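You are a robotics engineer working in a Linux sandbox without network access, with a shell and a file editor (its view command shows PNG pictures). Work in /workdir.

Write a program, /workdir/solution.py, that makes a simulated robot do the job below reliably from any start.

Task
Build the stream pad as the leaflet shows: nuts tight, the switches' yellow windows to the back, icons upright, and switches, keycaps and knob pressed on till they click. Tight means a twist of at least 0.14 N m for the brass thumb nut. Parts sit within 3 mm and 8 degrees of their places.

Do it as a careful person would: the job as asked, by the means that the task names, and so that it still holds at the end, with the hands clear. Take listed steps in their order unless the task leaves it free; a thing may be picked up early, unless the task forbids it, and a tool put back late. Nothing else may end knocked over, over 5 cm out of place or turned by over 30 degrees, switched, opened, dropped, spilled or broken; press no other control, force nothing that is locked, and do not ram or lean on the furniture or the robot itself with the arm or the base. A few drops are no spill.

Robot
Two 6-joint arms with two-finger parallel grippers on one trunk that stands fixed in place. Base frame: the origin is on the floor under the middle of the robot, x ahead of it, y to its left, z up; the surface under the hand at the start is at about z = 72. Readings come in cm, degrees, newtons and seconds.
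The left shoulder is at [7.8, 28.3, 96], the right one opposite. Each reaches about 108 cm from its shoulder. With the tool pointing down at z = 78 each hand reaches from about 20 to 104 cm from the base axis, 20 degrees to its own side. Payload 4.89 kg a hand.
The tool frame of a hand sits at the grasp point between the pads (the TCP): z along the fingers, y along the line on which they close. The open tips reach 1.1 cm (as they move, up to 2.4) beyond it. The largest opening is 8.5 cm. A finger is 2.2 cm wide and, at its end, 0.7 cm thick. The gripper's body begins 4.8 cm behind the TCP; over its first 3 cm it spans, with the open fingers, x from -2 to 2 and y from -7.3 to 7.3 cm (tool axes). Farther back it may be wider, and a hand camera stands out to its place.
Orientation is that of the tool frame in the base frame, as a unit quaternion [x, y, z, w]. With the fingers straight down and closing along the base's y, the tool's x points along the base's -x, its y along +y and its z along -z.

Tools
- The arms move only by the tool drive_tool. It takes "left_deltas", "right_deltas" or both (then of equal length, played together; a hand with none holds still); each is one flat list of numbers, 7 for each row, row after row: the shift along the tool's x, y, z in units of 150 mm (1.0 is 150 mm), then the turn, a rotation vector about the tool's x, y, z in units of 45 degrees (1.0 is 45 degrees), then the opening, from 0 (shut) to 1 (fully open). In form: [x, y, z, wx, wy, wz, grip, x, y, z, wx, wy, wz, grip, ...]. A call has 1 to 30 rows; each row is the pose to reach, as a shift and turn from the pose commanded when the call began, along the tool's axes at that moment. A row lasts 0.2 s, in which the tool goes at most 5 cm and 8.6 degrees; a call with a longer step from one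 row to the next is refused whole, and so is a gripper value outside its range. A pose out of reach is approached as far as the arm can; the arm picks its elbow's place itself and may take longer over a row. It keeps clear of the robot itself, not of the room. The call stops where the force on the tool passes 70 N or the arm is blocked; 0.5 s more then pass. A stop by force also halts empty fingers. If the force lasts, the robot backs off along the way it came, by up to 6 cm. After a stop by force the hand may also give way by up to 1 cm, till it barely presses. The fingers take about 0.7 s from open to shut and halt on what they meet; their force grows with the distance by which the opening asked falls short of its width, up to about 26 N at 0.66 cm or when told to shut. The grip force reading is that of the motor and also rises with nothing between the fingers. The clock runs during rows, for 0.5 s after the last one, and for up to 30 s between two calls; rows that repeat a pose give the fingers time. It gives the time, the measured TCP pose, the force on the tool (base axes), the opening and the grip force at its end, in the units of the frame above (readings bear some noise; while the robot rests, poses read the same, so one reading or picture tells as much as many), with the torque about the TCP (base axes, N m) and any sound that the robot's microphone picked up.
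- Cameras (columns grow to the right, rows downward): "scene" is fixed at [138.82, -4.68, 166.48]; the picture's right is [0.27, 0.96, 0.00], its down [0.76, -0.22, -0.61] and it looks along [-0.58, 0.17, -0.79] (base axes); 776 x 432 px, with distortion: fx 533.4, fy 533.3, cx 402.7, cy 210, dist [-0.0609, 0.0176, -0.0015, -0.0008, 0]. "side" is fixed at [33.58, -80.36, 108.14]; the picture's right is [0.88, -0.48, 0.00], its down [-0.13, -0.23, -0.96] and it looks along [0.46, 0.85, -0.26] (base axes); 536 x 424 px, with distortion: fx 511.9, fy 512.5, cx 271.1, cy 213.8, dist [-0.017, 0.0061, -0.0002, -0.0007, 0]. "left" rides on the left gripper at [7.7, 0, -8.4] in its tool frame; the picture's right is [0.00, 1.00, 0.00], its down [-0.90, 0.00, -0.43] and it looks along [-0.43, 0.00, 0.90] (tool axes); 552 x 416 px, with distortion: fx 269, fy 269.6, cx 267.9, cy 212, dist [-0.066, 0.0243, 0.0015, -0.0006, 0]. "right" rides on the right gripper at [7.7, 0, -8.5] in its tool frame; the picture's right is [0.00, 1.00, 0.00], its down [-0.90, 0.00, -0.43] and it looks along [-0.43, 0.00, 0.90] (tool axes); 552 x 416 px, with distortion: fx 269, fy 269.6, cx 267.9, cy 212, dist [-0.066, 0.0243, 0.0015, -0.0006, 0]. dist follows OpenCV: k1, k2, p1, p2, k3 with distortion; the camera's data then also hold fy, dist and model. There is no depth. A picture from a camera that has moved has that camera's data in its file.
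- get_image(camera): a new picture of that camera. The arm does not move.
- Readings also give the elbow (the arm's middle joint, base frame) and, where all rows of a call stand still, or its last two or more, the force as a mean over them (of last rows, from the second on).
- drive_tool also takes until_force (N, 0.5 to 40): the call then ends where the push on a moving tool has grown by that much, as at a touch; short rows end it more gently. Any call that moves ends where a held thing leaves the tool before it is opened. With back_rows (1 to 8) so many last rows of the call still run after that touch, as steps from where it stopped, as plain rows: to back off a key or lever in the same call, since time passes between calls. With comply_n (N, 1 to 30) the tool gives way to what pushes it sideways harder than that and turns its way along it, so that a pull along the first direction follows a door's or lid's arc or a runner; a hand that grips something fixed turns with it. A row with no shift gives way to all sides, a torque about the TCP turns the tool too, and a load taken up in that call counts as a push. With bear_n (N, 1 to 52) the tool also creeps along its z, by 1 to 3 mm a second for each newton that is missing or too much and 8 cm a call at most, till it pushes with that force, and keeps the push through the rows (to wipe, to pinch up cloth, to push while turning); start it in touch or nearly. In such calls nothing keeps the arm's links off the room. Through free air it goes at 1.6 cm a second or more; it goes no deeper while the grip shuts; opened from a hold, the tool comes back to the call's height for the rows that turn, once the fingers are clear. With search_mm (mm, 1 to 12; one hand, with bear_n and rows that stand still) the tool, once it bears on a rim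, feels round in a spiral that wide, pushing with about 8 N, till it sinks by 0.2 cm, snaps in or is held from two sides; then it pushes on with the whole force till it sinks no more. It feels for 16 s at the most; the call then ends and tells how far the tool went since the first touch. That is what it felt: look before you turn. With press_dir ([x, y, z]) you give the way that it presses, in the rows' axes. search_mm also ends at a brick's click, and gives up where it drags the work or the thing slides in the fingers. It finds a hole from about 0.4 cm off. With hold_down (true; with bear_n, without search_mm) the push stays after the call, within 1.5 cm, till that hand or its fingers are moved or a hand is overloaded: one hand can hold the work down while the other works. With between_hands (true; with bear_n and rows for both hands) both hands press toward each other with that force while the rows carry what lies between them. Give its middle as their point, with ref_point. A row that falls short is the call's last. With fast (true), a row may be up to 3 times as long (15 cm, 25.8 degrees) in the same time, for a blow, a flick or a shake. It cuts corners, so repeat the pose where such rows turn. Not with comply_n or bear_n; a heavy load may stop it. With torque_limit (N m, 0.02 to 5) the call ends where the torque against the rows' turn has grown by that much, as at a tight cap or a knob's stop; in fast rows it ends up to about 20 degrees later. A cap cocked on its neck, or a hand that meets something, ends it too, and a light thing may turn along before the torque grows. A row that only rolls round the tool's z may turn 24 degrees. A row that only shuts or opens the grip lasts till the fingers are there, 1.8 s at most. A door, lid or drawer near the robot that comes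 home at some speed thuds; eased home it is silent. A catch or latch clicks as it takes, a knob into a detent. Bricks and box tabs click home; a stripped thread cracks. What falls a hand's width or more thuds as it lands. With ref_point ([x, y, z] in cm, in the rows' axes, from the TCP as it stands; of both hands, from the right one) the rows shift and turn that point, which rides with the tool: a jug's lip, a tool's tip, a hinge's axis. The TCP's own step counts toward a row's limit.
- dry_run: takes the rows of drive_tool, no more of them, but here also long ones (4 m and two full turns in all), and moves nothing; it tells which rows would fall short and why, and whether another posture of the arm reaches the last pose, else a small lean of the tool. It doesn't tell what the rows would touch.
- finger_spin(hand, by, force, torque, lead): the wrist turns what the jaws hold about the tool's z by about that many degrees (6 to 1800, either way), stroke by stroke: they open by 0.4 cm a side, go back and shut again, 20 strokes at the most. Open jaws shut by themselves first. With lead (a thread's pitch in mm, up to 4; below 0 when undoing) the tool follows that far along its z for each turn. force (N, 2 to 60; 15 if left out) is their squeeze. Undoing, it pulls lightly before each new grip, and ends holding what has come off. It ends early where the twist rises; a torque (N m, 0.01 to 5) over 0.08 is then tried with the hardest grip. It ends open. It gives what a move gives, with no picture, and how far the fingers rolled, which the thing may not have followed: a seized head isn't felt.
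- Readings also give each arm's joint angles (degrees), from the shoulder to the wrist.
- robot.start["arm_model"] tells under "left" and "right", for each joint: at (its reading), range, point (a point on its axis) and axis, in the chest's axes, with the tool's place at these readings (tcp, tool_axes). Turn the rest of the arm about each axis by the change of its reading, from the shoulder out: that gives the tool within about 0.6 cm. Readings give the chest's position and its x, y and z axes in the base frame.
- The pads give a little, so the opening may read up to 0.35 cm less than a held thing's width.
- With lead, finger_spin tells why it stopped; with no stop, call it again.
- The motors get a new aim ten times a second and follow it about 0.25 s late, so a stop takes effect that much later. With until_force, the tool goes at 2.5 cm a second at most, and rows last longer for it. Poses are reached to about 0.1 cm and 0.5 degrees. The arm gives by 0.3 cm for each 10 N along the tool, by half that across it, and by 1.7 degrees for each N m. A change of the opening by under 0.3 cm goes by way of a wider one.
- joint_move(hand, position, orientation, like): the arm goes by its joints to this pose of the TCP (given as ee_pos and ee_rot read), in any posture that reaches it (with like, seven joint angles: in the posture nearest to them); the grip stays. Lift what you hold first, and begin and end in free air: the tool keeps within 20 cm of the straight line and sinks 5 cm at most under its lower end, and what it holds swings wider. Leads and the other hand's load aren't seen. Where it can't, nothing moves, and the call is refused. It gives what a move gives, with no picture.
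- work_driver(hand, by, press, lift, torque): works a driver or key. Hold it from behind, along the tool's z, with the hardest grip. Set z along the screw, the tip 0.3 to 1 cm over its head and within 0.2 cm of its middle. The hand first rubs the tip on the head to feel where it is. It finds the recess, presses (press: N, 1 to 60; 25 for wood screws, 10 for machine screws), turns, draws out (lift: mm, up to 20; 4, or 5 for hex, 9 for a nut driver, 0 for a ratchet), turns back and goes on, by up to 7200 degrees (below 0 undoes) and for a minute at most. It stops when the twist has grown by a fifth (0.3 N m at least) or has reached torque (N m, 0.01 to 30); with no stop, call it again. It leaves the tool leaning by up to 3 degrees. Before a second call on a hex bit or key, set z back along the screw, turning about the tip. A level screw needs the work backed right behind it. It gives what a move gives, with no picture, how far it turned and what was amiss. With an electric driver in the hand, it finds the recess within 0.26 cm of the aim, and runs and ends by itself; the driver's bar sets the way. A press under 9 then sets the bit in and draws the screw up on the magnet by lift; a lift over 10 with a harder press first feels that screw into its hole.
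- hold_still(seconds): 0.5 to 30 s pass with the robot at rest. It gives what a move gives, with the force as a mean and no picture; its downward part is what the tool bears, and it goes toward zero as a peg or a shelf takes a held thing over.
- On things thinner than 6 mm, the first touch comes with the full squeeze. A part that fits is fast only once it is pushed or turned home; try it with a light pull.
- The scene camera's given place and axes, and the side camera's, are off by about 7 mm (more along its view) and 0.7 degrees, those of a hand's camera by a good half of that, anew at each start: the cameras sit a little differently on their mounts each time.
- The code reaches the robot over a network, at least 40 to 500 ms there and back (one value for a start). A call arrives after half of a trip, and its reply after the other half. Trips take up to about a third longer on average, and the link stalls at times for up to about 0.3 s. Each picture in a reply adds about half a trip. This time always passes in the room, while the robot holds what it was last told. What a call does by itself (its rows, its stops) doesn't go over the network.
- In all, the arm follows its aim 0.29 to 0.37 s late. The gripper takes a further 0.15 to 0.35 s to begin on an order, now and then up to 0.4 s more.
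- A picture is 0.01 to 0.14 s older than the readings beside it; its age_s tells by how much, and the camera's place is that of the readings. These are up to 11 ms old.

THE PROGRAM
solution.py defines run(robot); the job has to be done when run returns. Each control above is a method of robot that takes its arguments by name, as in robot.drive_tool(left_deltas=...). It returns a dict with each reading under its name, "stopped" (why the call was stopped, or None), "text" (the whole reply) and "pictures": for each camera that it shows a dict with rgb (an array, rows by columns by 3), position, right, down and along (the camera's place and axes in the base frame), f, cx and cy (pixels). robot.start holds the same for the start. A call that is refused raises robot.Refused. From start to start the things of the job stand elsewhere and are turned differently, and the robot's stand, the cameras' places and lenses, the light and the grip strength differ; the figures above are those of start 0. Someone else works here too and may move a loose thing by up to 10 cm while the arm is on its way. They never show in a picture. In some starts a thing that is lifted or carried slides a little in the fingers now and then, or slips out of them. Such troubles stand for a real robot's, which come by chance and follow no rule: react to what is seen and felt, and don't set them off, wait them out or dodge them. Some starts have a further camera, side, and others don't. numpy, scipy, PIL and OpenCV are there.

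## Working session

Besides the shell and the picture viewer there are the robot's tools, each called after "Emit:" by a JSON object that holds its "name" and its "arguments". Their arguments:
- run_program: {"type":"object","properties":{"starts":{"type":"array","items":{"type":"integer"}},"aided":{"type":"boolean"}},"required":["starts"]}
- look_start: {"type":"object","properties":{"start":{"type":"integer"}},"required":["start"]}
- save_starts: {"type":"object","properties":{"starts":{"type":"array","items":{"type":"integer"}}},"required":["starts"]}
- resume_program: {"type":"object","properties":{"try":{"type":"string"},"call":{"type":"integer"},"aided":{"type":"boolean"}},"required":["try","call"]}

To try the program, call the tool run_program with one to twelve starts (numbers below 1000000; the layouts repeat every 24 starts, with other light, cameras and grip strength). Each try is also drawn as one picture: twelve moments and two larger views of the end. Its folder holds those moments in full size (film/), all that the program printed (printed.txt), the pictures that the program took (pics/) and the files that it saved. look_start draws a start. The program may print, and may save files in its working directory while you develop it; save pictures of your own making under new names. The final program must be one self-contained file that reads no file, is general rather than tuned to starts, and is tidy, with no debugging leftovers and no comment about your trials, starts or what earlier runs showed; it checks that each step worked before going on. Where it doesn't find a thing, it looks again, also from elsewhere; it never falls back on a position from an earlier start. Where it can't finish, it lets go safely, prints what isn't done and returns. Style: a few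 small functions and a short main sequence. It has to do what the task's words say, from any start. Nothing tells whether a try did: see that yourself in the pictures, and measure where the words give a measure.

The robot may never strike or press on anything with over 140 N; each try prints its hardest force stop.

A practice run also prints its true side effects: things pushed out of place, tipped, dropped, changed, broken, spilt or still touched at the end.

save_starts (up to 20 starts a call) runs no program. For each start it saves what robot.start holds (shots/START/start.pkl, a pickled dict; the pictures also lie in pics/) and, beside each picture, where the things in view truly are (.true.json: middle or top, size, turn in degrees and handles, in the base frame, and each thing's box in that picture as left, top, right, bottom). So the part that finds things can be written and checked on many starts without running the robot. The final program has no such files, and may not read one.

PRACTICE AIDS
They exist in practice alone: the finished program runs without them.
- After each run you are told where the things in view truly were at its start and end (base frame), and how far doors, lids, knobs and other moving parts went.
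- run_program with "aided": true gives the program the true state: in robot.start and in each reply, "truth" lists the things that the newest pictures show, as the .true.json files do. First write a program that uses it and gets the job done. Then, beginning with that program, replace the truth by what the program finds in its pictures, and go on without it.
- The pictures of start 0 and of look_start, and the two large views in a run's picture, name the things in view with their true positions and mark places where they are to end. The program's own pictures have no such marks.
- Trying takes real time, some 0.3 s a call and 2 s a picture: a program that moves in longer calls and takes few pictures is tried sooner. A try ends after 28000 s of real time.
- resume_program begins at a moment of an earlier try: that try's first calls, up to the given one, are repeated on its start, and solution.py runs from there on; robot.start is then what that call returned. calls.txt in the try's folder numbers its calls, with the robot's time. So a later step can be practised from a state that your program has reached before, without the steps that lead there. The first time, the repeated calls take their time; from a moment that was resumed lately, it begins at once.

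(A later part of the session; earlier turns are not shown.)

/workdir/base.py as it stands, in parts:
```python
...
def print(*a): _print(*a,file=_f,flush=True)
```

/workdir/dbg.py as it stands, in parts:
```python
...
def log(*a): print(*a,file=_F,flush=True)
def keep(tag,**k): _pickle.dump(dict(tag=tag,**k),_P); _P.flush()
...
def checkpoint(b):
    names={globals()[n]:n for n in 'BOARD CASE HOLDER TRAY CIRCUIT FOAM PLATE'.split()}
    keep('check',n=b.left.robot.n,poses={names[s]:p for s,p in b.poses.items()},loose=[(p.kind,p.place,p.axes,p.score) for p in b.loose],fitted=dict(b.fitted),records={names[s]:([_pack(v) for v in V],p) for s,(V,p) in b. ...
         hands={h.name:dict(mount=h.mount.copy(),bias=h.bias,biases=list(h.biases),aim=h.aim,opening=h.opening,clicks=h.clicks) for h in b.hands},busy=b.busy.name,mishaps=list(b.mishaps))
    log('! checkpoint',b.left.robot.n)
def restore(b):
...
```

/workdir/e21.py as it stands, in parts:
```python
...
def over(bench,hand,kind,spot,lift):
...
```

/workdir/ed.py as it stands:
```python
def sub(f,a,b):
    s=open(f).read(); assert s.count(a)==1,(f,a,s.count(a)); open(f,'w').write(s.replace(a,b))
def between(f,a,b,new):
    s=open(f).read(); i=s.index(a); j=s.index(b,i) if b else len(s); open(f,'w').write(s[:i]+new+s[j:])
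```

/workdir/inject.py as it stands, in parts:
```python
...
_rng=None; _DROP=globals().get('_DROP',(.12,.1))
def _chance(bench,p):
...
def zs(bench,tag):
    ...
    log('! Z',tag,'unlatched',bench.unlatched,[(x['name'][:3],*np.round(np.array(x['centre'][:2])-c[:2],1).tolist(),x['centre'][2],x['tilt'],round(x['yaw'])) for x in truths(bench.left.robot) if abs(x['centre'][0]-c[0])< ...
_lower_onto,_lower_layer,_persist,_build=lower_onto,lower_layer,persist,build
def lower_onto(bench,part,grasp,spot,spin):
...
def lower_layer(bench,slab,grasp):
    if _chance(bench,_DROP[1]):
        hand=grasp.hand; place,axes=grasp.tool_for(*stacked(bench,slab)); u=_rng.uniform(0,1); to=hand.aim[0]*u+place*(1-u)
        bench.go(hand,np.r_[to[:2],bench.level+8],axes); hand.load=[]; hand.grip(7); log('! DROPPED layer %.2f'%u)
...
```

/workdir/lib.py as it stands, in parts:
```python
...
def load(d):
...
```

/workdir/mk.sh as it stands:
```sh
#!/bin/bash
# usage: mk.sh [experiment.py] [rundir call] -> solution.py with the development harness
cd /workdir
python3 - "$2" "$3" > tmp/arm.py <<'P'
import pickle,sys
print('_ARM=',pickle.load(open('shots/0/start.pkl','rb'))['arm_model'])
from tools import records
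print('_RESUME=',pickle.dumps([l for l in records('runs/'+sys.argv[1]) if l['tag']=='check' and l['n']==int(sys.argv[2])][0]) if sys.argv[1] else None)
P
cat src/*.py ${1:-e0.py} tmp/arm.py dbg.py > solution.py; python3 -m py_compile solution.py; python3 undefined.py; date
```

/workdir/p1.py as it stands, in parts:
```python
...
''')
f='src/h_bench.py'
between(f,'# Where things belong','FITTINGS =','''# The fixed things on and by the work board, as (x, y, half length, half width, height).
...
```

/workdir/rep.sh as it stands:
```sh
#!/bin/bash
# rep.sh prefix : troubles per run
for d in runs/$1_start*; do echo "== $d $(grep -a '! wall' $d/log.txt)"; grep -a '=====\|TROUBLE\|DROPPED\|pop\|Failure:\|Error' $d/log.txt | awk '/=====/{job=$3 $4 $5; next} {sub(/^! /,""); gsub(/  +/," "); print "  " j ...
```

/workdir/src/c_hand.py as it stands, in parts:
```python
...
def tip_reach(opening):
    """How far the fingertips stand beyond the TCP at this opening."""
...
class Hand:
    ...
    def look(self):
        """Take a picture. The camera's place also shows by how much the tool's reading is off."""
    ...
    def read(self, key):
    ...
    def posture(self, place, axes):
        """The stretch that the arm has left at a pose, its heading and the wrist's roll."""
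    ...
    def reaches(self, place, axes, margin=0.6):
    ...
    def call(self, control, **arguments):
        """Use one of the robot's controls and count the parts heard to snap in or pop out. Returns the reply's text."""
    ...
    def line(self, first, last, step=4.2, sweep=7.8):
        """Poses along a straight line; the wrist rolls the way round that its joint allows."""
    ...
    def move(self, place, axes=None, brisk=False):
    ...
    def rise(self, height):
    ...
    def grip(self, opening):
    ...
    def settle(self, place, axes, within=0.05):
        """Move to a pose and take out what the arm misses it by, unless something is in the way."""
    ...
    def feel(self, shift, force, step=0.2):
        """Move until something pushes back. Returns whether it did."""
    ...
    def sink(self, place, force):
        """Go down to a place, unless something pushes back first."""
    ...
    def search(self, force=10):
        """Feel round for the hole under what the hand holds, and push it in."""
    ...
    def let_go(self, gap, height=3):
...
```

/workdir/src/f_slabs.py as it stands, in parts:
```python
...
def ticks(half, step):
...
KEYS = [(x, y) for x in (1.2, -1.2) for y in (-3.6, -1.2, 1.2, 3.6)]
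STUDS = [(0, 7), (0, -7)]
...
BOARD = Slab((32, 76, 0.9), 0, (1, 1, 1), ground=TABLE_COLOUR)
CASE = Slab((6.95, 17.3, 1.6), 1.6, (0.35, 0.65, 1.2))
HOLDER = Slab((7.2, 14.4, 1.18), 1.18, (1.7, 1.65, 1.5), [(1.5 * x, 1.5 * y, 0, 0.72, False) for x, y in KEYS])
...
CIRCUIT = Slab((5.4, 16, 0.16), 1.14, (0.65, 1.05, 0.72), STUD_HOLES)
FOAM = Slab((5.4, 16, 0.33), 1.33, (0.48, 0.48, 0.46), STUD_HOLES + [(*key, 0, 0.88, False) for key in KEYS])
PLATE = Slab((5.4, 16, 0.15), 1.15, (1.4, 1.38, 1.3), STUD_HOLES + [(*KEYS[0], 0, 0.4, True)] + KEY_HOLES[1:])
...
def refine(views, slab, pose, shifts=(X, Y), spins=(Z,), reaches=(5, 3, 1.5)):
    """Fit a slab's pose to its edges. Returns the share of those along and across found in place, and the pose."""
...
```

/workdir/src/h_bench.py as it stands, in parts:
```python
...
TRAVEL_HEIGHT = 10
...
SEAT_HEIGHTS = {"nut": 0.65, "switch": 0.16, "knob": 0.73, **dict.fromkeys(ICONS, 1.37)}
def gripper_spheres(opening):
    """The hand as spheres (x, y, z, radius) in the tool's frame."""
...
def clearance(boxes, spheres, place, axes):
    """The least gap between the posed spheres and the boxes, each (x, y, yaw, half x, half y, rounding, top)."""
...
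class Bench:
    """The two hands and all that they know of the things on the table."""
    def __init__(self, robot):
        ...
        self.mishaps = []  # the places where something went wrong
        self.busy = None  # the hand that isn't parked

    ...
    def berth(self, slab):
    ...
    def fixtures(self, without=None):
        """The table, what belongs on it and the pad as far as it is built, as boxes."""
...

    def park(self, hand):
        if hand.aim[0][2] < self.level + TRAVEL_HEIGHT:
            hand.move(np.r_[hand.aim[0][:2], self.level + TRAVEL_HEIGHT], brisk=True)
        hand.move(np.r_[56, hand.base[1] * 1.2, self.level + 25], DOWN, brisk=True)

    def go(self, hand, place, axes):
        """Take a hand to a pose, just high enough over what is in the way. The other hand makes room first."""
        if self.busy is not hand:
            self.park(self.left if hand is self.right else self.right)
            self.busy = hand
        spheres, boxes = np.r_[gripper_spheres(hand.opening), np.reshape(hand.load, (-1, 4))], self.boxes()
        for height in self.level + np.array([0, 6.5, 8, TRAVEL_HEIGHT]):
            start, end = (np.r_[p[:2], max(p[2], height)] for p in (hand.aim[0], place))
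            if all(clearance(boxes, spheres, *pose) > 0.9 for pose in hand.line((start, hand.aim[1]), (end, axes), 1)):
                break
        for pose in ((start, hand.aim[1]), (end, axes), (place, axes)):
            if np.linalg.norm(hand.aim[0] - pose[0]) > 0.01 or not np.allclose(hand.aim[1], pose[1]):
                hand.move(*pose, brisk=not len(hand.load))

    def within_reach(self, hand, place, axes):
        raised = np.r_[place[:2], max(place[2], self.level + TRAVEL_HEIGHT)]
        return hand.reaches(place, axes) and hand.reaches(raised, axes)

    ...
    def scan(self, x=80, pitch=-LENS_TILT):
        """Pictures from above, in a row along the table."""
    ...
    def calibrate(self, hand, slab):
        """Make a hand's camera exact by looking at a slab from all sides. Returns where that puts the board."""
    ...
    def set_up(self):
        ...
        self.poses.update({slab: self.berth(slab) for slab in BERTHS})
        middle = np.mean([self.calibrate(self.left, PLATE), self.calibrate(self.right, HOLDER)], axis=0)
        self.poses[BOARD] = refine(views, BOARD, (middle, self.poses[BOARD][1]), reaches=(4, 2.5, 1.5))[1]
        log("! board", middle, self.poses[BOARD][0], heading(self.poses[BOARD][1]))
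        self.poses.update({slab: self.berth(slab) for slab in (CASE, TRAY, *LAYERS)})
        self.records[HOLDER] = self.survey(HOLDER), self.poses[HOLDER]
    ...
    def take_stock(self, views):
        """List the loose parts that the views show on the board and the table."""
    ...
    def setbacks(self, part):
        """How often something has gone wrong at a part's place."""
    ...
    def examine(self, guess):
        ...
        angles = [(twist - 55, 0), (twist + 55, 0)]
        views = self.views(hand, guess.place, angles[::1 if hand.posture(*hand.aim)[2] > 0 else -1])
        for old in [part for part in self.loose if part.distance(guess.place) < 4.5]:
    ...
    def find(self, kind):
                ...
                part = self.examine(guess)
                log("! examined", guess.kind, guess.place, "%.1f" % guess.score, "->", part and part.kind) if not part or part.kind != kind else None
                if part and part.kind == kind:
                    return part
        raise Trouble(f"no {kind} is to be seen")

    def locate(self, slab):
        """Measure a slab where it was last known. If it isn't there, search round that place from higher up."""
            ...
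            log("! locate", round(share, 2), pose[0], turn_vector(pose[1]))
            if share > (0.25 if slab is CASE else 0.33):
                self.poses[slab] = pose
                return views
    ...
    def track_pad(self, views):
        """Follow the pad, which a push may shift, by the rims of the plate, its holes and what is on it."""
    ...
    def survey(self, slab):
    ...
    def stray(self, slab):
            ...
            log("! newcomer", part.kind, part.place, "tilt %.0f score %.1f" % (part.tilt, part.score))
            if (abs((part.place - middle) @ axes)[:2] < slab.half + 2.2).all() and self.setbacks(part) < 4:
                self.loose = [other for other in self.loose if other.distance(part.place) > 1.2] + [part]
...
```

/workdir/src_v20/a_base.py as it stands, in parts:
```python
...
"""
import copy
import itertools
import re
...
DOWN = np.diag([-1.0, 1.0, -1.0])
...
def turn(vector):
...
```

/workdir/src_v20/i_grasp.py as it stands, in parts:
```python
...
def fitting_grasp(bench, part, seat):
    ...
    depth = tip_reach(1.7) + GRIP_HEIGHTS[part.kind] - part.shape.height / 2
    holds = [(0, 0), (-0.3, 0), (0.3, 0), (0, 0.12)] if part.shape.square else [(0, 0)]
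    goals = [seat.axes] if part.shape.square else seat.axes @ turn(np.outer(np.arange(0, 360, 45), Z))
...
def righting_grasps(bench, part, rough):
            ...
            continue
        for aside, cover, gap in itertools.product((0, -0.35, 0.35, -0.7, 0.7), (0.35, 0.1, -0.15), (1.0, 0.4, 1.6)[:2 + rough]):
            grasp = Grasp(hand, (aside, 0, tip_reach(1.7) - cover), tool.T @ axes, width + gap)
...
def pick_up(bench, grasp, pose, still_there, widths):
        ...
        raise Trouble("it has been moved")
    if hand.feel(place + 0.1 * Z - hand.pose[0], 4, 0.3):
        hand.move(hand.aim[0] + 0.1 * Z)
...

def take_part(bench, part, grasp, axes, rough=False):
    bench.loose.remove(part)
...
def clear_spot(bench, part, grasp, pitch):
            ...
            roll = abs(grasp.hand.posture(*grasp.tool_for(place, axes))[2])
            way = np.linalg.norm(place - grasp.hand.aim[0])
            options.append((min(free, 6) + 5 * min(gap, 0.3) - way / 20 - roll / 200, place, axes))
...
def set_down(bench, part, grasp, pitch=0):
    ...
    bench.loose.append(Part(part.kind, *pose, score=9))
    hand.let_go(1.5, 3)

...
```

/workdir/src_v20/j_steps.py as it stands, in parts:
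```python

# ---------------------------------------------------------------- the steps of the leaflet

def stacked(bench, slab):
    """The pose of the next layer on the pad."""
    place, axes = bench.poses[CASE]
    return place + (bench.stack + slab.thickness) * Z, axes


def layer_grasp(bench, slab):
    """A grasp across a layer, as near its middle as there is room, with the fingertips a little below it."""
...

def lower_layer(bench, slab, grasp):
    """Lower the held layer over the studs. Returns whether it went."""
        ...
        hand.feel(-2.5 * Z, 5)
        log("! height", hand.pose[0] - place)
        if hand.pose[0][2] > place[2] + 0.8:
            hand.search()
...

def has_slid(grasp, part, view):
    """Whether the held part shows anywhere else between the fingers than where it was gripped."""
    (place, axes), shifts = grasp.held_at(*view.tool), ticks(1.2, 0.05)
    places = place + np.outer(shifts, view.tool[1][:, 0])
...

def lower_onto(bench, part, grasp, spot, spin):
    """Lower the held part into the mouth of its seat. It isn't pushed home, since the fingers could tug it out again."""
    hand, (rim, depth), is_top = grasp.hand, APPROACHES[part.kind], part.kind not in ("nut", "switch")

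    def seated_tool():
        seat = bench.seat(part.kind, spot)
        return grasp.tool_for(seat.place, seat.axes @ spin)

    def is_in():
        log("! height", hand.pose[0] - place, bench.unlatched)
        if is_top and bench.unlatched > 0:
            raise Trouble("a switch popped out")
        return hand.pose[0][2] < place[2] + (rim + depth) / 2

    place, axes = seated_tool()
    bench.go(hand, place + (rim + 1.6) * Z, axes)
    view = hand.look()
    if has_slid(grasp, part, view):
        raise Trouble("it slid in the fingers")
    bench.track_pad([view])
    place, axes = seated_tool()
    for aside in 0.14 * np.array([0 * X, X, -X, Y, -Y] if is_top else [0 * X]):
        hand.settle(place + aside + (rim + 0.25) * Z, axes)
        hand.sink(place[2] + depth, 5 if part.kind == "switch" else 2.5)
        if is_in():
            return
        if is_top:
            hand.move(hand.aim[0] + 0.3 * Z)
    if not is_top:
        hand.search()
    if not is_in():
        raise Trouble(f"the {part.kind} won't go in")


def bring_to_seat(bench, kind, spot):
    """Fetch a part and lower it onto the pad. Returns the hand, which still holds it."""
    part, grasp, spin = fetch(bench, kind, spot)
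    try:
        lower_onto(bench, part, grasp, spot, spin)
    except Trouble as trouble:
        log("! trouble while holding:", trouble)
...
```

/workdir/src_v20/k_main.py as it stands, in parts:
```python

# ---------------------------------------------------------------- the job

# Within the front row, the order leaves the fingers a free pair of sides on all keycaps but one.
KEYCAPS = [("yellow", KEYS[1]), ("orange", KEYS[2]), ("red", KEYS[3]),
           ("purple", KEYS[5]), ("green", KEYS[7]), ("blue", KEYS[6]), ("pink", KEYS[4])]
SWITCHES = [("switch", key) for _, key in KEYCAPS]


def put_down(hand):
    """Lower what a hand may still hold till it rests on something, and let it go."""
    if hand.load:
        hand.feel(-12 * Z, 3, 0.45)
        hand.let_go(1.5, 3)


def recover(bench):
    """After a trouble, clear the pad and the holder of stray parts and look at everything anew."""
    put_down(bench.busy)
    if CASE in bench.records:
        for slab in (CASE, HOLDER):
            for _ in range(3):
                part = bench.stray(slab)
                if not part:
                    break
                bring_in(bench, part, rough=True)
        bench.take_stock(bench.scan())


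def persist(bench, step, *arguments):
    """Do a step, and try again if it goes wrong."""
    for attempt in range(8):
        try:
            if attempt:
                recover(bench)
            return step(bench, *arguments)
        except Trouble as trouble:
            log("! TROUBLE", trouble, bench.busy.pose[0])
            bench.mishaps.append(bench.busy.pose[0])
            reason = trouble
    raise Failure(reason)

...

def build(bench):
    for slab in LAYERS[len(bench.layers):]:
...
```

```bash
cd /workdir && cat > p2.py <<'EOF'
from ed import *
H='src/h_bench.py'; I='src/i_grasp.py'; J='src/j_steps.py'; K='src/k_main.py'; A='src/a_base.py'
between(H,'    def park(self, hand):','    def within_reach','''    def park(self, hand):
        if hand.place[2] < self.level + TRAVEL_HEIGHT:
            hand.rise(self.level + TRAVEL_HEIGHT - hand.place[2])
        hand.move(np.r_[56, hand.base[1] * 1.2, self.level + 25], DOWN, brisk=True)

    def go(self, hand, place, axes):
        """Take a hand to a pose, just high enough over what is in the way. The other hand makes room first."""
        if self.busy is not hand:
            self.park(self.left if hand is self.right else self.right)
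            self.busy = hand
        spheres, boxes = np.r_[gripper_spheres(hand.opening), np.reshape(hand.load, (-1, 4))], self.boxes()
        for height in self.level + np.array([0, 6.5, 8, TRAVEL_HEIGHT]):
            start, end = (np.r_[p[:2], max(p[2], height)] for p in (hand.place, place))
            if all(clearance(boxes, spheres, *pose) > 0.9 for pose in hand.line((start, hand.axes), (end, axes), 1)):
                break
        if start[2] > hand.place[2] + 0.2:
            hand.move(start, brisk=not hand.load)
        hand.move(end, axes, brisk=not hand.load)
        if end[2] > place[2]:
            hand.move(place, axes, brisk=not hand.load)

''')
sub(H,'hand.posture(*hand.aim)[2]','hand.posture(hand.place, hand.axes)[2]')
sub(H,'''        middle = np.mean([self.calibrate(self.left, PLATE), self.calibrate(self.right, HOLDER)], axis=0)
        self.poses[BOARD] = refine(views, BOARD, (middle, self.poses[BOARD][1]), reaches=(4, 2.5, 1.5))[1]
        log("! board", middle, self.poses[BOARD][0], heading(self.poses[BOARD][1]))
''','''        middles = self.calibrate(self.left, (PLATE, FOAM)[len(self.mishaps) % 2]), self.calibrate(self.right, HOLDER)
        log("! board", middles[0], middles[1] - middles[0], heading(self.poses[BOARD][1]))
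        if np.linalg.norm(middles[0] - middles[1]) > 1.5:
            raise Trouble("the hands don't agree on where the board is")
        self.poses[BOARD] = refine(views, BOARD, (np.mean(middles, 0), self.poses[BOARD][1]), reaches=(4, 2.5, 1.5))[1]
''')
sub(H,'''                log("! examined", guess.kind, guess.place, "%.1f" % guess.score, "->", part and part.kind) if not part or part.kind != kind else None
                if part and part.kind == kind:
                    return part
''','''                if part and part.kind == kind:
                    return part
                log("! examined", guess.kind, guess.place, "%.1f" % guess.score, "->", part and part.kind)
''')
sub(H,'''            if share > (0.25 if slab is CASE else 0.33):
                self.poses[slab] = pose''','''            if share > 0.32:
                self.poses[slab] = pose''')
sub(H,'''            if (abs((part.place - middle) @ axes)[:2] < slab.half + 2.2).all() and self.setbacks(part) < 4:''',
'''            margin = 2.2 if part.score > 0.4 * LEAST_SCORE[part.kind] else 0
            if (abs((part.place - middle) @ axes)[:2] < slab.half + margin).all() and self.setbacks(part) < 4:''')

sub(I,'(0.3, 0), (0, 0.12)]','(0.3, 0), (0, 0.1)]')
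sub(I,'(0.35, 0.1, -0.15), (1.0','(0.35, 0.1, -0.15, -0.28), (1.0')
between(I,'    if hand.feel(place + 0.1 * Z - hand.pose[0], 4, 0.3):','def take_part','''    if hand.feel(place + 0.1 * Z - hand.place, 4, 0.3):
        hand.rise(0.1)
        if hand.place[2] > place[2] + 0.75:
            hand.move(place + 3 * Z)
            raise Trouble("the fingers met something on the way down")
    else:
        hand.settle(place, axes, 0.07)
    hand.grip(0)
    grasp.offset = hand.axes.T @ (pose[0] - hand.place) * (1, 0, 1)
    if not widths[0] < hand.width < widths[1]:
        hand.let_go(1)
        raise Trouble("the grip missed")
    hand.rise(2.5)


''')
sub(I,'grasp.hand.aim[0]','grasp.hand.place')
sub(I,'hand.let_go(1.5, 3)','hand.let_go(1.5)')

between(J,'def layer_grasp','def lower_layer','''def lies_at(pose, place, within):
    """Whether a layer with that pose lies flat, at a place's height and within that distance of it."""
    offset = pose[0] - place
    return np.linalg.norm(offset[:2]) < within and abs(offset[2]) < 0.25 and angle_between(pose[1][:, 2], Z) < 2.5


def take_layer(bench, slab):
    """Take up a layer across its width, as near its middle as there is room, with the fingertips a little below it."""
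    (place, axes), boxes = bench.poses[slab], bench.boxes(slab)
    squared = turn(swing(axes[:, 0], axes[:, 0] * (1, 1, 0))) @ axes
    depth = tip_reach(5.4) - slab.thickness - 0.3 - abs(axes[2, 0]) * slab.half[0]
    grasps = [Grasp(bench.left, (aside, 0, depth), tool_axes(90).T, opening)
              for aside in (0, 2, -2, 4, -4, 5.5, -5.5) for opening in (7, 6.1)]
    grasp = max(grasps, key=lambda grasp: 5 * min(room(bench, grasp, (place + 0.35 * Z, squared), boxes, grasp.opening), 0.3)
                + 0.2 * grasp.opening - 0.15 * abs(grasp.offset[0]))
    pick_up(bench, grasp, (place, squared), lambda view: refine([view], slab, (place, axes), reaches=(2,))[0] > 0.15, (3.5, 5.8))
    del bench.poses[slab]
    grasp.hand.load = [(x + grasp.offset[0], y, grasp.offset[2], 0.4) for x in range(-8, 9, 2) for y in (-2.5, 0, 2.5)]
    return grasp


''')
between(J,'        log("! height", hand.pose[0] - place)\n        if hand.pose[0][2] > place[2] + 0.8','def has_slid','''        log("! height", hand.place - place)
        if hand.place[2] > place[2] + 0.8:
            hand.search()
            log("! height", hand.place - place)
        if hand.place[2] < place[2] + 0.8:
            return True
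    return False


def carry_layer(bench, slab, to_pad):
    """Lay a layer on the pad or, if it isn't to go there or won't, on its rails. Then see how it lies."""
    grasp, went = take_layer(bench, slab), False
    hand = grasp.hand
    try:
        went = to_pad and lower_layer(bench, slab, grasp)
        if not went:
            place, axes = grasp.tool_for(*bench.berth(slab))
            bench.go(hand, place + 2.5 * Z, axes)
            hand.feel(-3 * Z, 3)
    finally:
        place, axes = grasp.held_at(hand.place, hand.axes)
        height = (stacked(bench, slab) if went else bench.berth(slab))[0][2]
        bench.poses[slab] = np.r_[place[:2], height], turn(heading(axes) * Z)
    hand.let_go(6.8 - hand.width, 4)
    bench.locate(slab)


def lay(bench, slab):
    """Put a layer on the pad and see that it lies flat there. One that has fallen goes back on its rails first."""
    bench.locate(slab)
    if not lies_at(bench.poses[slab], stacked(bench, slab)[0], 1.5):
        if not lies_at(bench.poses[slab], bench.berth(slab)[0], 3):
            carry_layer(bench, slab, to_pad=False)
        bench.locate(CASE)
        carry_layer(bench, slab, to_pad=True)
    if not lies_at(bench.poses[slab], stacked(bench, slab)[0], 1.5):
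        raise Trouble("the layer doesn't lie flat on the pad")
    place, axes = bench.poses.pop(slab)
    bench.poses[CASE] = np.r_[place[:2], bench.poses[CASE][0][2]], turn(heading(axes) * Z)
    bench.layers.append(slab)


''')
sub(J,'ticks(1.2, 0.05)','ticks(0.61, 0.05)')
between(J,'def lower_onto',None,'''def lower_onto(bench, part, grasp, spot, spin):
    """Lower the held part into the mouth of its seat. It isn't pushed home, since the fingers could tug it out again."""
    hand, (rim, depth), is_top = grasp.hand, APPROACHES[part.kind], part.kind not in ("nut", "switch")

    def seated_tool():
        seat = bench.seat(part.kind, spot)
        return grasp.tool_for(seat.place, seat.axes @ spin)

    def is_in():
        log("! height", hand.place - place, bench.unlatched)
        if is_top and bench.unlatched > 0:
            raise Trouble("a switch popped out")
        return hand.place[2] < place[2] + (rim + depth) / 2

    place, axes = seated_tool()
    bench.go(hand, place + (rim + 1.6) * Z, axes)
    view = hand.look()
    if has_slid(grasp, part, view):
        raise Trouble("it slid in the fingers")
    bench.track_pad([view])
    place, axes = seated_tool()
    for aside in NUDGES if is_top else NUDGES[:1]:
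        hand.settle(place + aside + (rim + 0.25) * Z, axes)
        hand.sink(place + aside + depth * Z, 5 if part.kind == "switch" else 2.5)
        if is_in():
            return
        if is_top:
            hand.rise(0.3)
    if not is_top:
        hand.search()
    if not is_in():
        raise Trouble(f"the {part.kind} won't go in")


def bring_to_seat(bench, kind, spot):
    """Fetch a part and lower it onto the pad. Returns the hand, which still holds it."""
    if CASE not in bench.records:
        bench.records[CASE] = bench.survey(CASE), bench.poses[CASE]
    part, grasp, spin = fetch(bench, kind, spot)
    try:
        lower_onto(bench, part, grasp, spot, spin)
    except Trouble:
        log("! trouble while holding")
        if grasp.hand.load:
            set_down(bench, part, grasp)
        raise
    return grasp.hand


def screw_on(bench, spot):
    """Put a nut on a stud and spin it down till the twist asked for is reached."""
    hand = bring_to_seat(bench, "nut", spot)
    hand.let_go(1, 0)
    hand.settle(np.r_[hand.place[:2], bench.seat("nut", spot).place[2] + tip_reach(2.2) + 0.3], hand.axes)
    tight = any("rose to the torque" in hand.call("finger_spin", hand=hand.name, by=1200, lead=0.8, torque=0.2)
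                for _ in range(5))
    hand.let_go(0.5)
    if not tight:
        raise Trouble("the nut doesn't get tight")
    bench.fitted["nut", spot] = 0
    del bench.records[CASE]


def hover(bench, seat, depth, opening):
    """Bring the left hand over a part on the pad, square to it. Returns the pose with the tips that far below its top."""
    hand = bench.left
    place = seat.place + (seat.shape.height / 2 + tip_reach(1) - depth) * Z
    turns = [tool_axes(heading(seat.axes) + yaw) for yaw in (0, 90, 180, 270)]
    axes = max((axes for axes in turns if hand.reaches(place, axes)), key=lambda axes: np.trace(axes.T @ hand.axes))
    hand.opening = opening
    bench.go(hand, place + 1.8 * Z, axes)
    hand.settle(place + 0.7 * Z, axes, 0.05 if opening else 0.15)
    return place, axes


def press(bench, kind, spot, force):
    """Press on a part with the shut fingertips."""
    hand, (place, _) = bench.left, hover(bench, bench.seat(kind, spot), 0, 0)
    hand.feel(-(1.1 + 0.035 * force + bench.fitted[kind, spot]) * Z, force, 0.15)
    log("! pressed", kind, spot, force, hand.place - place, "unlatched", bench.unlatched)
    hand.move(place + 1.8 * Z)


def straighten(bench, seat):
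    """Square a loose keycap with the pad by bringing the fingertips up to its sides, just above its neighbours."""
    hand, pose = bench.left, hover(bench, seat, 0.12, 2.6)
    hand.settle(*pose, 0.04)
    hand.grip(1.62)
    log("! straightened", hand.place - pose[0], hand.width, hand.read("contact_force"), "unlatched", bench.unlatched)
    hand.let_go(0.6)


def click_home(bench):
    """Press the loose parts on the pad, and if need be the bare switches again, till all have been heard to click."""
    for force in (8, 15, 24):
        topmost = {spot: kind for kind, spot in bench.fitted}
        jobs = [(kind, spot) for spot, kind in topmost.items() if kind == "switch" or bench.fitted[kind, spot]]
        for job in sorted(jobs, key=lambda job: -bench.fitted[job]):
            unlatched = bench.unlatched
            if unlatched > 0:
                press(bench, *job, force)
            if bench.unlatched < unlatched or unlatched <= 0:
                bench.fitted[job] = 0
    if bench.unlatched > 0:
        raise Trouble("a part on the pad doesn't click")


def askew(views, seat):
    """By how much the part on a seat is turned from its proper way; infinite if the views don't show it there."""
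    score, place, axes = fit_upright([Sight(view, seat.place) for view in views], seat.shape, seat.place)
    angle = abs(wrap(heading(axes) - heading(seat.axes))) * seat.shape.square
    log("! sits", seat.kind, "%.2f" % score, place - seat.place, "%.1f" % angle)
    keep("sits", kind=seat.kind, seat=(seat.place, seat.axes))
    return angle if score > 0.5 * LEAST_SCORE[seat.kind] and seat.distance(place) < 0.4 else np.inf


def check_seat(bench, kind, spot):
    """See that the loose part on a seat is the right way round, and straighten it if need be. Returns the views."""
    for attempt in range(5):
        views = bench.survey(CASE)
        angle = askew(views, bench.seat(kind, spot))
        if kind != "switch" and bench.unlatched > 1:
            raise Trouble("a switch popped out")
        if angle < (4.5 + attempt / 2 if kind in ICONS else 25):
            return views
        if angle > 35 or kind not in ICONS:
            break
        straighten(bench, bench.seat(kind, spot))
    raise Trouble(f"the {kind} doesn't sit right")


def release(bench, hand, kind):
    """Let go of a part on its seat. A finger that would open against a keycap is raised over it first."""
    gap = clearance(bench.fixtures(), gripper_spheres(hand.width + 0.4), hand.place, hand.axes)
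    if kind in ICONS and gap < 0.06:
        hand.settle(hand.place + (0.1 - gap) * Z, hand.axes, 0.04)
        log("! raised %.2f ->  %.2f" % (gap, clearance(bench.fixtures(), gripper_spheres(hand.width + 0.4), hand.place, hand.axes)))
    hand.let_go(0.4)


def plug_in(bench, kind, spot):
    """Put a part on its seat and see that it sits right. A keycap or the knob is also pressed home."""
    if kind != "switch":
        click_home(bench)
    release(bench, bring_to_seat(bench, kind, spot), kind)
    bench.fitted[kind, spot] = 0.15
    try:
        views = check_seat(bench, kind, spot)
        if kind != "switch":
            click_home(bench)
    except Trouble:
        del bench.fitted[kind, spot]
        raise
    bench.records[CASE] = views, bench.poses[CASE]
''')
sub(J,'''# ---------------------------------------------------------------- the steps of the leaflet
''','''# ---------------------------------------------------------------- the steps of the leaflet

# Where round its aim a keycap or the knob is tried on its stem.
NUDGES = [np.zeros(3), *(turn(np.outer((0, 180, 90, 270, 45, 225, 135, 315), Z)) @ (0.14 * X))]

''')
open(K,'w').write('''

# ---------------------------------------------------------------- the job

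# Within the front row, the order leaves the fingers a free pair of sides on all keycaps but one.
KEYCAPS = [("yellow", KEYS[1]), ("orange", KEYS[2]), ("red", KEYS[3]),
           ("purple", KEYS[5]), ("green", KEYS[7]), ("blue", KEYS[6]), ("pink", KEYS[4])]


def inspect(bench):
    """Look the finished pad over."""
    views, topmost = bench.survey(CASE), {spot: kind for kind, spot in bench.fitted}
    faults = [kind for spot, kind in topmost.items() if askew(views, bench.seat(kind, spot)) > 8]
    if faults or bench.unlatched > 0:
        raise Failure(f"{bench.unlatched} parts haven't clicked; out of place: {', '.join(faults) or 'none'}")


STEPS = [("finding the parts", Bench.set_up),
         ("circuit board", lay, CIRCUIT), ("foam", lay, FOAM), ("plate", lay, PLATE),
         *[("thumb nut", screw_on, stud) for stud in STUDS],
         *[("switch", plug_in, "switch", key) for _, key in KEYCAPS],
         *[(f"{colour} keycap", plug_in, colour, key) for colour, key in KEYCAPS],
         ("knob", plug_in, "knob", KEYS[0]), ("last check", inspect)]


def put_down(hand):
    """Lower what a hand may still hold till it rests on something, and let it go."""
    if hand.load:
        hand.feel(-12 * Z, 3, 0.45)
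        hand.let_go(1.5)


def recover(bench):
    """After a trouble, clear the pad and the holder of stray parts and look at everything anew."""
    put_down(bench.busy)
    if CASE in bench.records:
        for slab in (CASE, HOLDER):
            for _ in range(3):
                part = bench.stray(slab)
                if not part:
                    break
                bring_in(bench, part, rough=True)
        bench.take_stock(bench.scan())


def persist(bench, step, *arguments):
    """Do a step, and try again if it goes wrong or a fit or a plan finds nothing to go on."""
    for attempt in range(14):
        try:
            if attempt:
                recover(bench)
            return step(bench, *arguments)
        except (Trouble, ValueError) as trouble:
            log("! TROUBLE", trouble, bench.busy.place, _tb.format_exc() if isinstance(trouble, ValueError) else "")
            bench.mishaps.append(bench.busy.place)
            reason = trouble
    raise Failure(reason)


def withdraw(bench):
    for hand in bench.hands:
        with contextlib.suppress(Trouble):
            put_down(hand)
            bench.park(hand)


def run(robot):
    bench = Bench(robot)
    for number, (_, *step) in enumerate(STEPS):
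        try:
            persist(bench, *step)
        except Failure as failure:
            print(f"Stopped: {failure}. Not done: {', '.join(name for name, *_ in STEPS[number:])}.")
            break
    withdraw(bench)
''')
sub(A,'import copy\n','import contextlib\nimport copy\n')
EOF
cp -r src src_v21_pre && python3 p2.py && grep -n 'hand.aim\|hand.pose\|\.aim\b' src/*.py; cat undefined.py; cat e0.py; grep -ah '! sits' runs/024_start*/log.txt | grep -v 'switch\|knob' | awk '{print $NF}' | sort -n | uniq -c
```

```text
import ast,builtins,sys
t=ast.parse(open(sys.argv[1] if len(sys.argv)>1 else 'solution.py').read()); d=set(dir(builtins)); u=set()
for n in ast.walk(t):
    if isinstance(n,(ast.FunctionDef,ast.ClassDef)): d.add(n.name)
    elif isinstance(n,ast.arg): d.add(n.arg)
    elif isinstance(n,ast.alias): d.add(n.asname or n.name)
    elif isinstance(n,ast.ExceptHandler): d.add(n.name)
    elif isinstance(n,ast.Name): (u if isinstance(n.ctx,ast.Load) else d).add(n.id)
if u-d: print('UNDEFINED',u-d)

     36 0
     25 1
      1 15
```

```bash
cd /workdir && python3 - <<'EOF'
from ed import *
sub('src/h_bench.py',"self.busy = None  # the hand that isn't parked","self.busy = self.left  # the hand that isn't parked")
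EOF
cat t36.py; cat > t50.py <<'EOF'
from lib import *
def log(*a): pass
for d in sorted(glob.glob('runs/024_start*')):
    L=load(d); idx=[i for i,l in enumerate(L) if l['tag']=='sits' and l['kind']=='knob']
    if not idx: continue
    i=idx[-1]; V=[l['v'] for l in L[:i] if 'v' in l][-3:]; p,R=L[i]['seat']
    case=p-R@(*KEYS[0],SEAT_HEIGHTS['knob']+.45+.85)
    out=[]
    for kind,spot in KEYCAPS+[('knob',KEYS[0])]+[('nut',s) for s in STUDS]:
        seat=Part(kind,case+R@(*spot,SEAT_HEIGHTS[kind]+SHAPES[kind].height/2+.15*(kind=='knob')),R)
        sc,pl,ax=fit_upright([Sight(v,seat.place) for v in V],seat.shape,seat.place)
        out.append('%s %.1f/%.2f/%.0f'%(kind[:3],sc,seat.distance(pl),abs(wrap(heading(ax)-heading(R)))*seat.shape.square))
    print(d[-2:],*out)
EOF
OMP_NUM_THREADS=1 python3 t50.py
```

```text
from lib import *
import glob,re,sys
ims=[];lab=[]
for d in sys.argv[1:]:
    pics=[];n=0
    for l in records(d):
        if l['tag']=='state': M=l['mounts']
        if 'pic' in l: pics=pics[-2:]+[l]
        if l['tag']=='sits' and l['kind'] in('blue','knob'):
            V=[View(p['pic'],M[p['cam']]) for p in pics]; p,R=l['seat']
            c=p-R@(*(KEYS[6] if l['kind']=='blue' else KEYS[0]),0); c[2]=p[2]+(.475 if l['kind']=='blue' else .3)
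            ims.append(bgr(plan_view(V[:1],c,(3.5,6),.03)[::-1,::-1]*120)); lab.append(d[-2:]+l['kind'])
sheet(ims,'tmp/a.png',4,1,lab)
15 yel 3.1/0.00/0 ora 2.6/0.01/0 red 2.5/0.03/0 pur 3.1/0.02/0 gre 2.5/0.02/0 blu 2.7/0.02/0 pin 3.3/0.03/0 kno 1.7/0.12/0 nut 4.1/0.05/0 nut 3.9/0.08/0
17 yel 3.1/0.01/1 ora 2.5/0.02/1 red 2.6/0.03/0 pur 3.1/0.02/1 gre 2.7/0.03/0 blu 2.8/0.01/1 pin 3.2/0.02/0 kno 2.3/0.06/0 nut 3.9/0.06/0 nut 3.8/0.05/0
18 yel 3.1/0.01/0 ora 2.4/0.02/1 red 2.7/0.02/1 pur 3.0/0.03/0 gre 2.6/0.03/1 blu 2.7/0.03/0 pin 3.2/0.02/0 kno 1.8/0.13/0 nut 3.8/0.08/0 nut 4.0/0.03/0
20 yel 3.0/0.03/1 ora 2.9/0.03/0 red 2.8/0.01/0 pur 3.0/0.05/1 gre 2.8/0.05/0 blu 2.8/0.06/2 pin 3.1/0.05/1 kno 1.5/0.04/0 nut 4.0/0.10/0 nut 3.8/0.09/0
21 yel 2.9/0.01/0 ora 2.4/0.04/1 red 2.5/0.05/1 pur 2.9/0.03/0 gre 2.4/0.05/1 blu 2.6/0.03/0 pin 3.1/0.03/0 kno 1.6/0.14/0 nut 3.3/0.12/0 nut 3.7/0.07/0
23 yel 3.1/0.01/0 ora 2.8/0.02/0 red 2.8/0.02/1 pur 3.1/0.02/0 gre 2.7/0.02/0 blu 2.7/0.02/0 pin 3.3/0.03/0 kno 2.0/0.13/0 nut 3.7/0.04/0 nut 3.9/0.11/0
24 yel 2.8/0.01/1 ora 2.5/0.03/0 red 2.6/0.04/0 pur 2.9/0.04/1 gre 2.6/0.04/1 blu 2.6/0.03/16 pin 3.0/0.02/1 kno 1.9/0.13/0 nut 3.2/0.03/0 nut 3.9/0.10/0
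```

```bash
cd /workdir && python3 - <<'EOF'
from ed import *
sub('src/k_main.py','''    views, topmost = bench.survey(CASE), {spot: kind for kind, spot in bench.fitted}
''','''    views, topmost = bench.locate(CASE), {spot: kind for kind, spot in bench.fitted}
    bench.track_pad(views)
''')
sub('dbg.py','aim=h.aim,','')
sub('dbg.py',"keep('check',n=b.left.robot.n,","keep('check',n=b.left.robot.n,done=_DONE[0],")
sub('dbg.py',"    return True\n","    _DONE[0]=c['done']\n    return True\n")
open('dbg.py','a').write('''_DONE=[0]; _COUNT=[0]; _persist0=persist
def persist(bench,step,*a):
    k=_COUNT[0]; _COUNT[0]+=1
    if k==0 and restore(bench): keep('state',mounts={h.name:h.mount.copy() for h in bench.hands})
    if k<_DONE[0]: return
    log('! =====',STEPS[k][0].split()[0],*[x for x in a if isinstance(x,tuple)])
    if k: checkpoint(bench)
    try: _persist0(bench,step,*a)
    except Failure as f: log('! Failure:',f); raise
    _DONE[0]=k+1
    if k==0: keep('state',mounts={h.name:h.mount.copy() for h in bench.hands})
''')
sub('inject.py',"_lower_onto,_lower_layer,_persist,_build=lower_onto,lower_layer,persist,build","_lower_onto,_lower_layer,_withdraw,_release=lower_onto,lower_layer,withdraw,release")
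sub('inject.py',"hand.aim[0]*u","hand.place*u")
between('inject.py','def build(bench):',None,'''def release(bench,hand,kind):
    if kind in ICONS and _chance(bench,_SPIN*(2 if kind=='blue' else 1)):
        gap=clearance(bench.fixtures(),gripper_spheres(hand.width+.4),hand.place,hand.axes)
        if gap<.06: hand.settle(hand.place+(.1-gap)*Z,hand.axes,.04)
        a=_rng.uniform(7,20)*_rng.choice([-1,1]); log('! SPUN',kind,round(a)); hand.move(hand.place,turn(a*Z)@hand.axes)
    _release(bench,hand,kind)
def withdraw(bench):
    global _CAP
    _CAP=1e9; _withdraw(bench); zs(bench,'end')
''')
sub('rep.sh','DROPPED\\|','DROPPED\\|SPUN\\|')
EOF
(echo '_DROP=(.03,.2); _SPIN=.25; _CAP=5400'; cat inject.py) > e27.py; ./mk.sh e27.py; nproc; sed -n '/^def lay/,/^def has_slid/p' src/j_steps.py | head -5; python3 -c "
import re
for i,l in enumerate(open('solution.py')):
    if len(l)>125 and i<1560 and 'log(' not in l: print(i,len(l),l[:70])"
```

```text
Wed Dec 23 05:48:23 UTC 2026
2
def lay(bench, slab):
    """Put a layer on the pad and see that it lies flat there. One that has fallen goes back on its rails first."""
    bench.locate(slab)
    if not lies_at(bench.poses[slab], stacked(bench, slab)[0], 1.5):
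        if not lies_at(bench.poses[slab], bench.berth(slab)[0], 3):
284 128     "brass": [(0.35, 0.32, 0.08), (0.6, 0.48, 0.22), (0.7, 0.48, 0.13)
296 127     "yellow": [(-4.7, 1), (-3.4, 3.4), (0, 4.3), (3.4, 3.4), (4.7, 1),
301 131     "blue": [(-4.8, 1.7), (-2, 1.7), (1.7, 4.6), (1.7, 1), (4.3, 2), (
781 131     return np.array(fingers + body + [(*LENS_PLACE, 2.4), (0, 0, -10, 
1145 137         for aside, cover, gap in itertools.product((0, -0.35, 0.35, -0
1267 126     grasp = max(grasps, key=lambda grasp: 5 * min(room(bench, grasp, (
1269 130     pick_up(bench, grasp, (place, squared), lambda view: refine([view]
1283 135         fits = [refine([view], slab, (place + shift * tool[:, 0], axes
```

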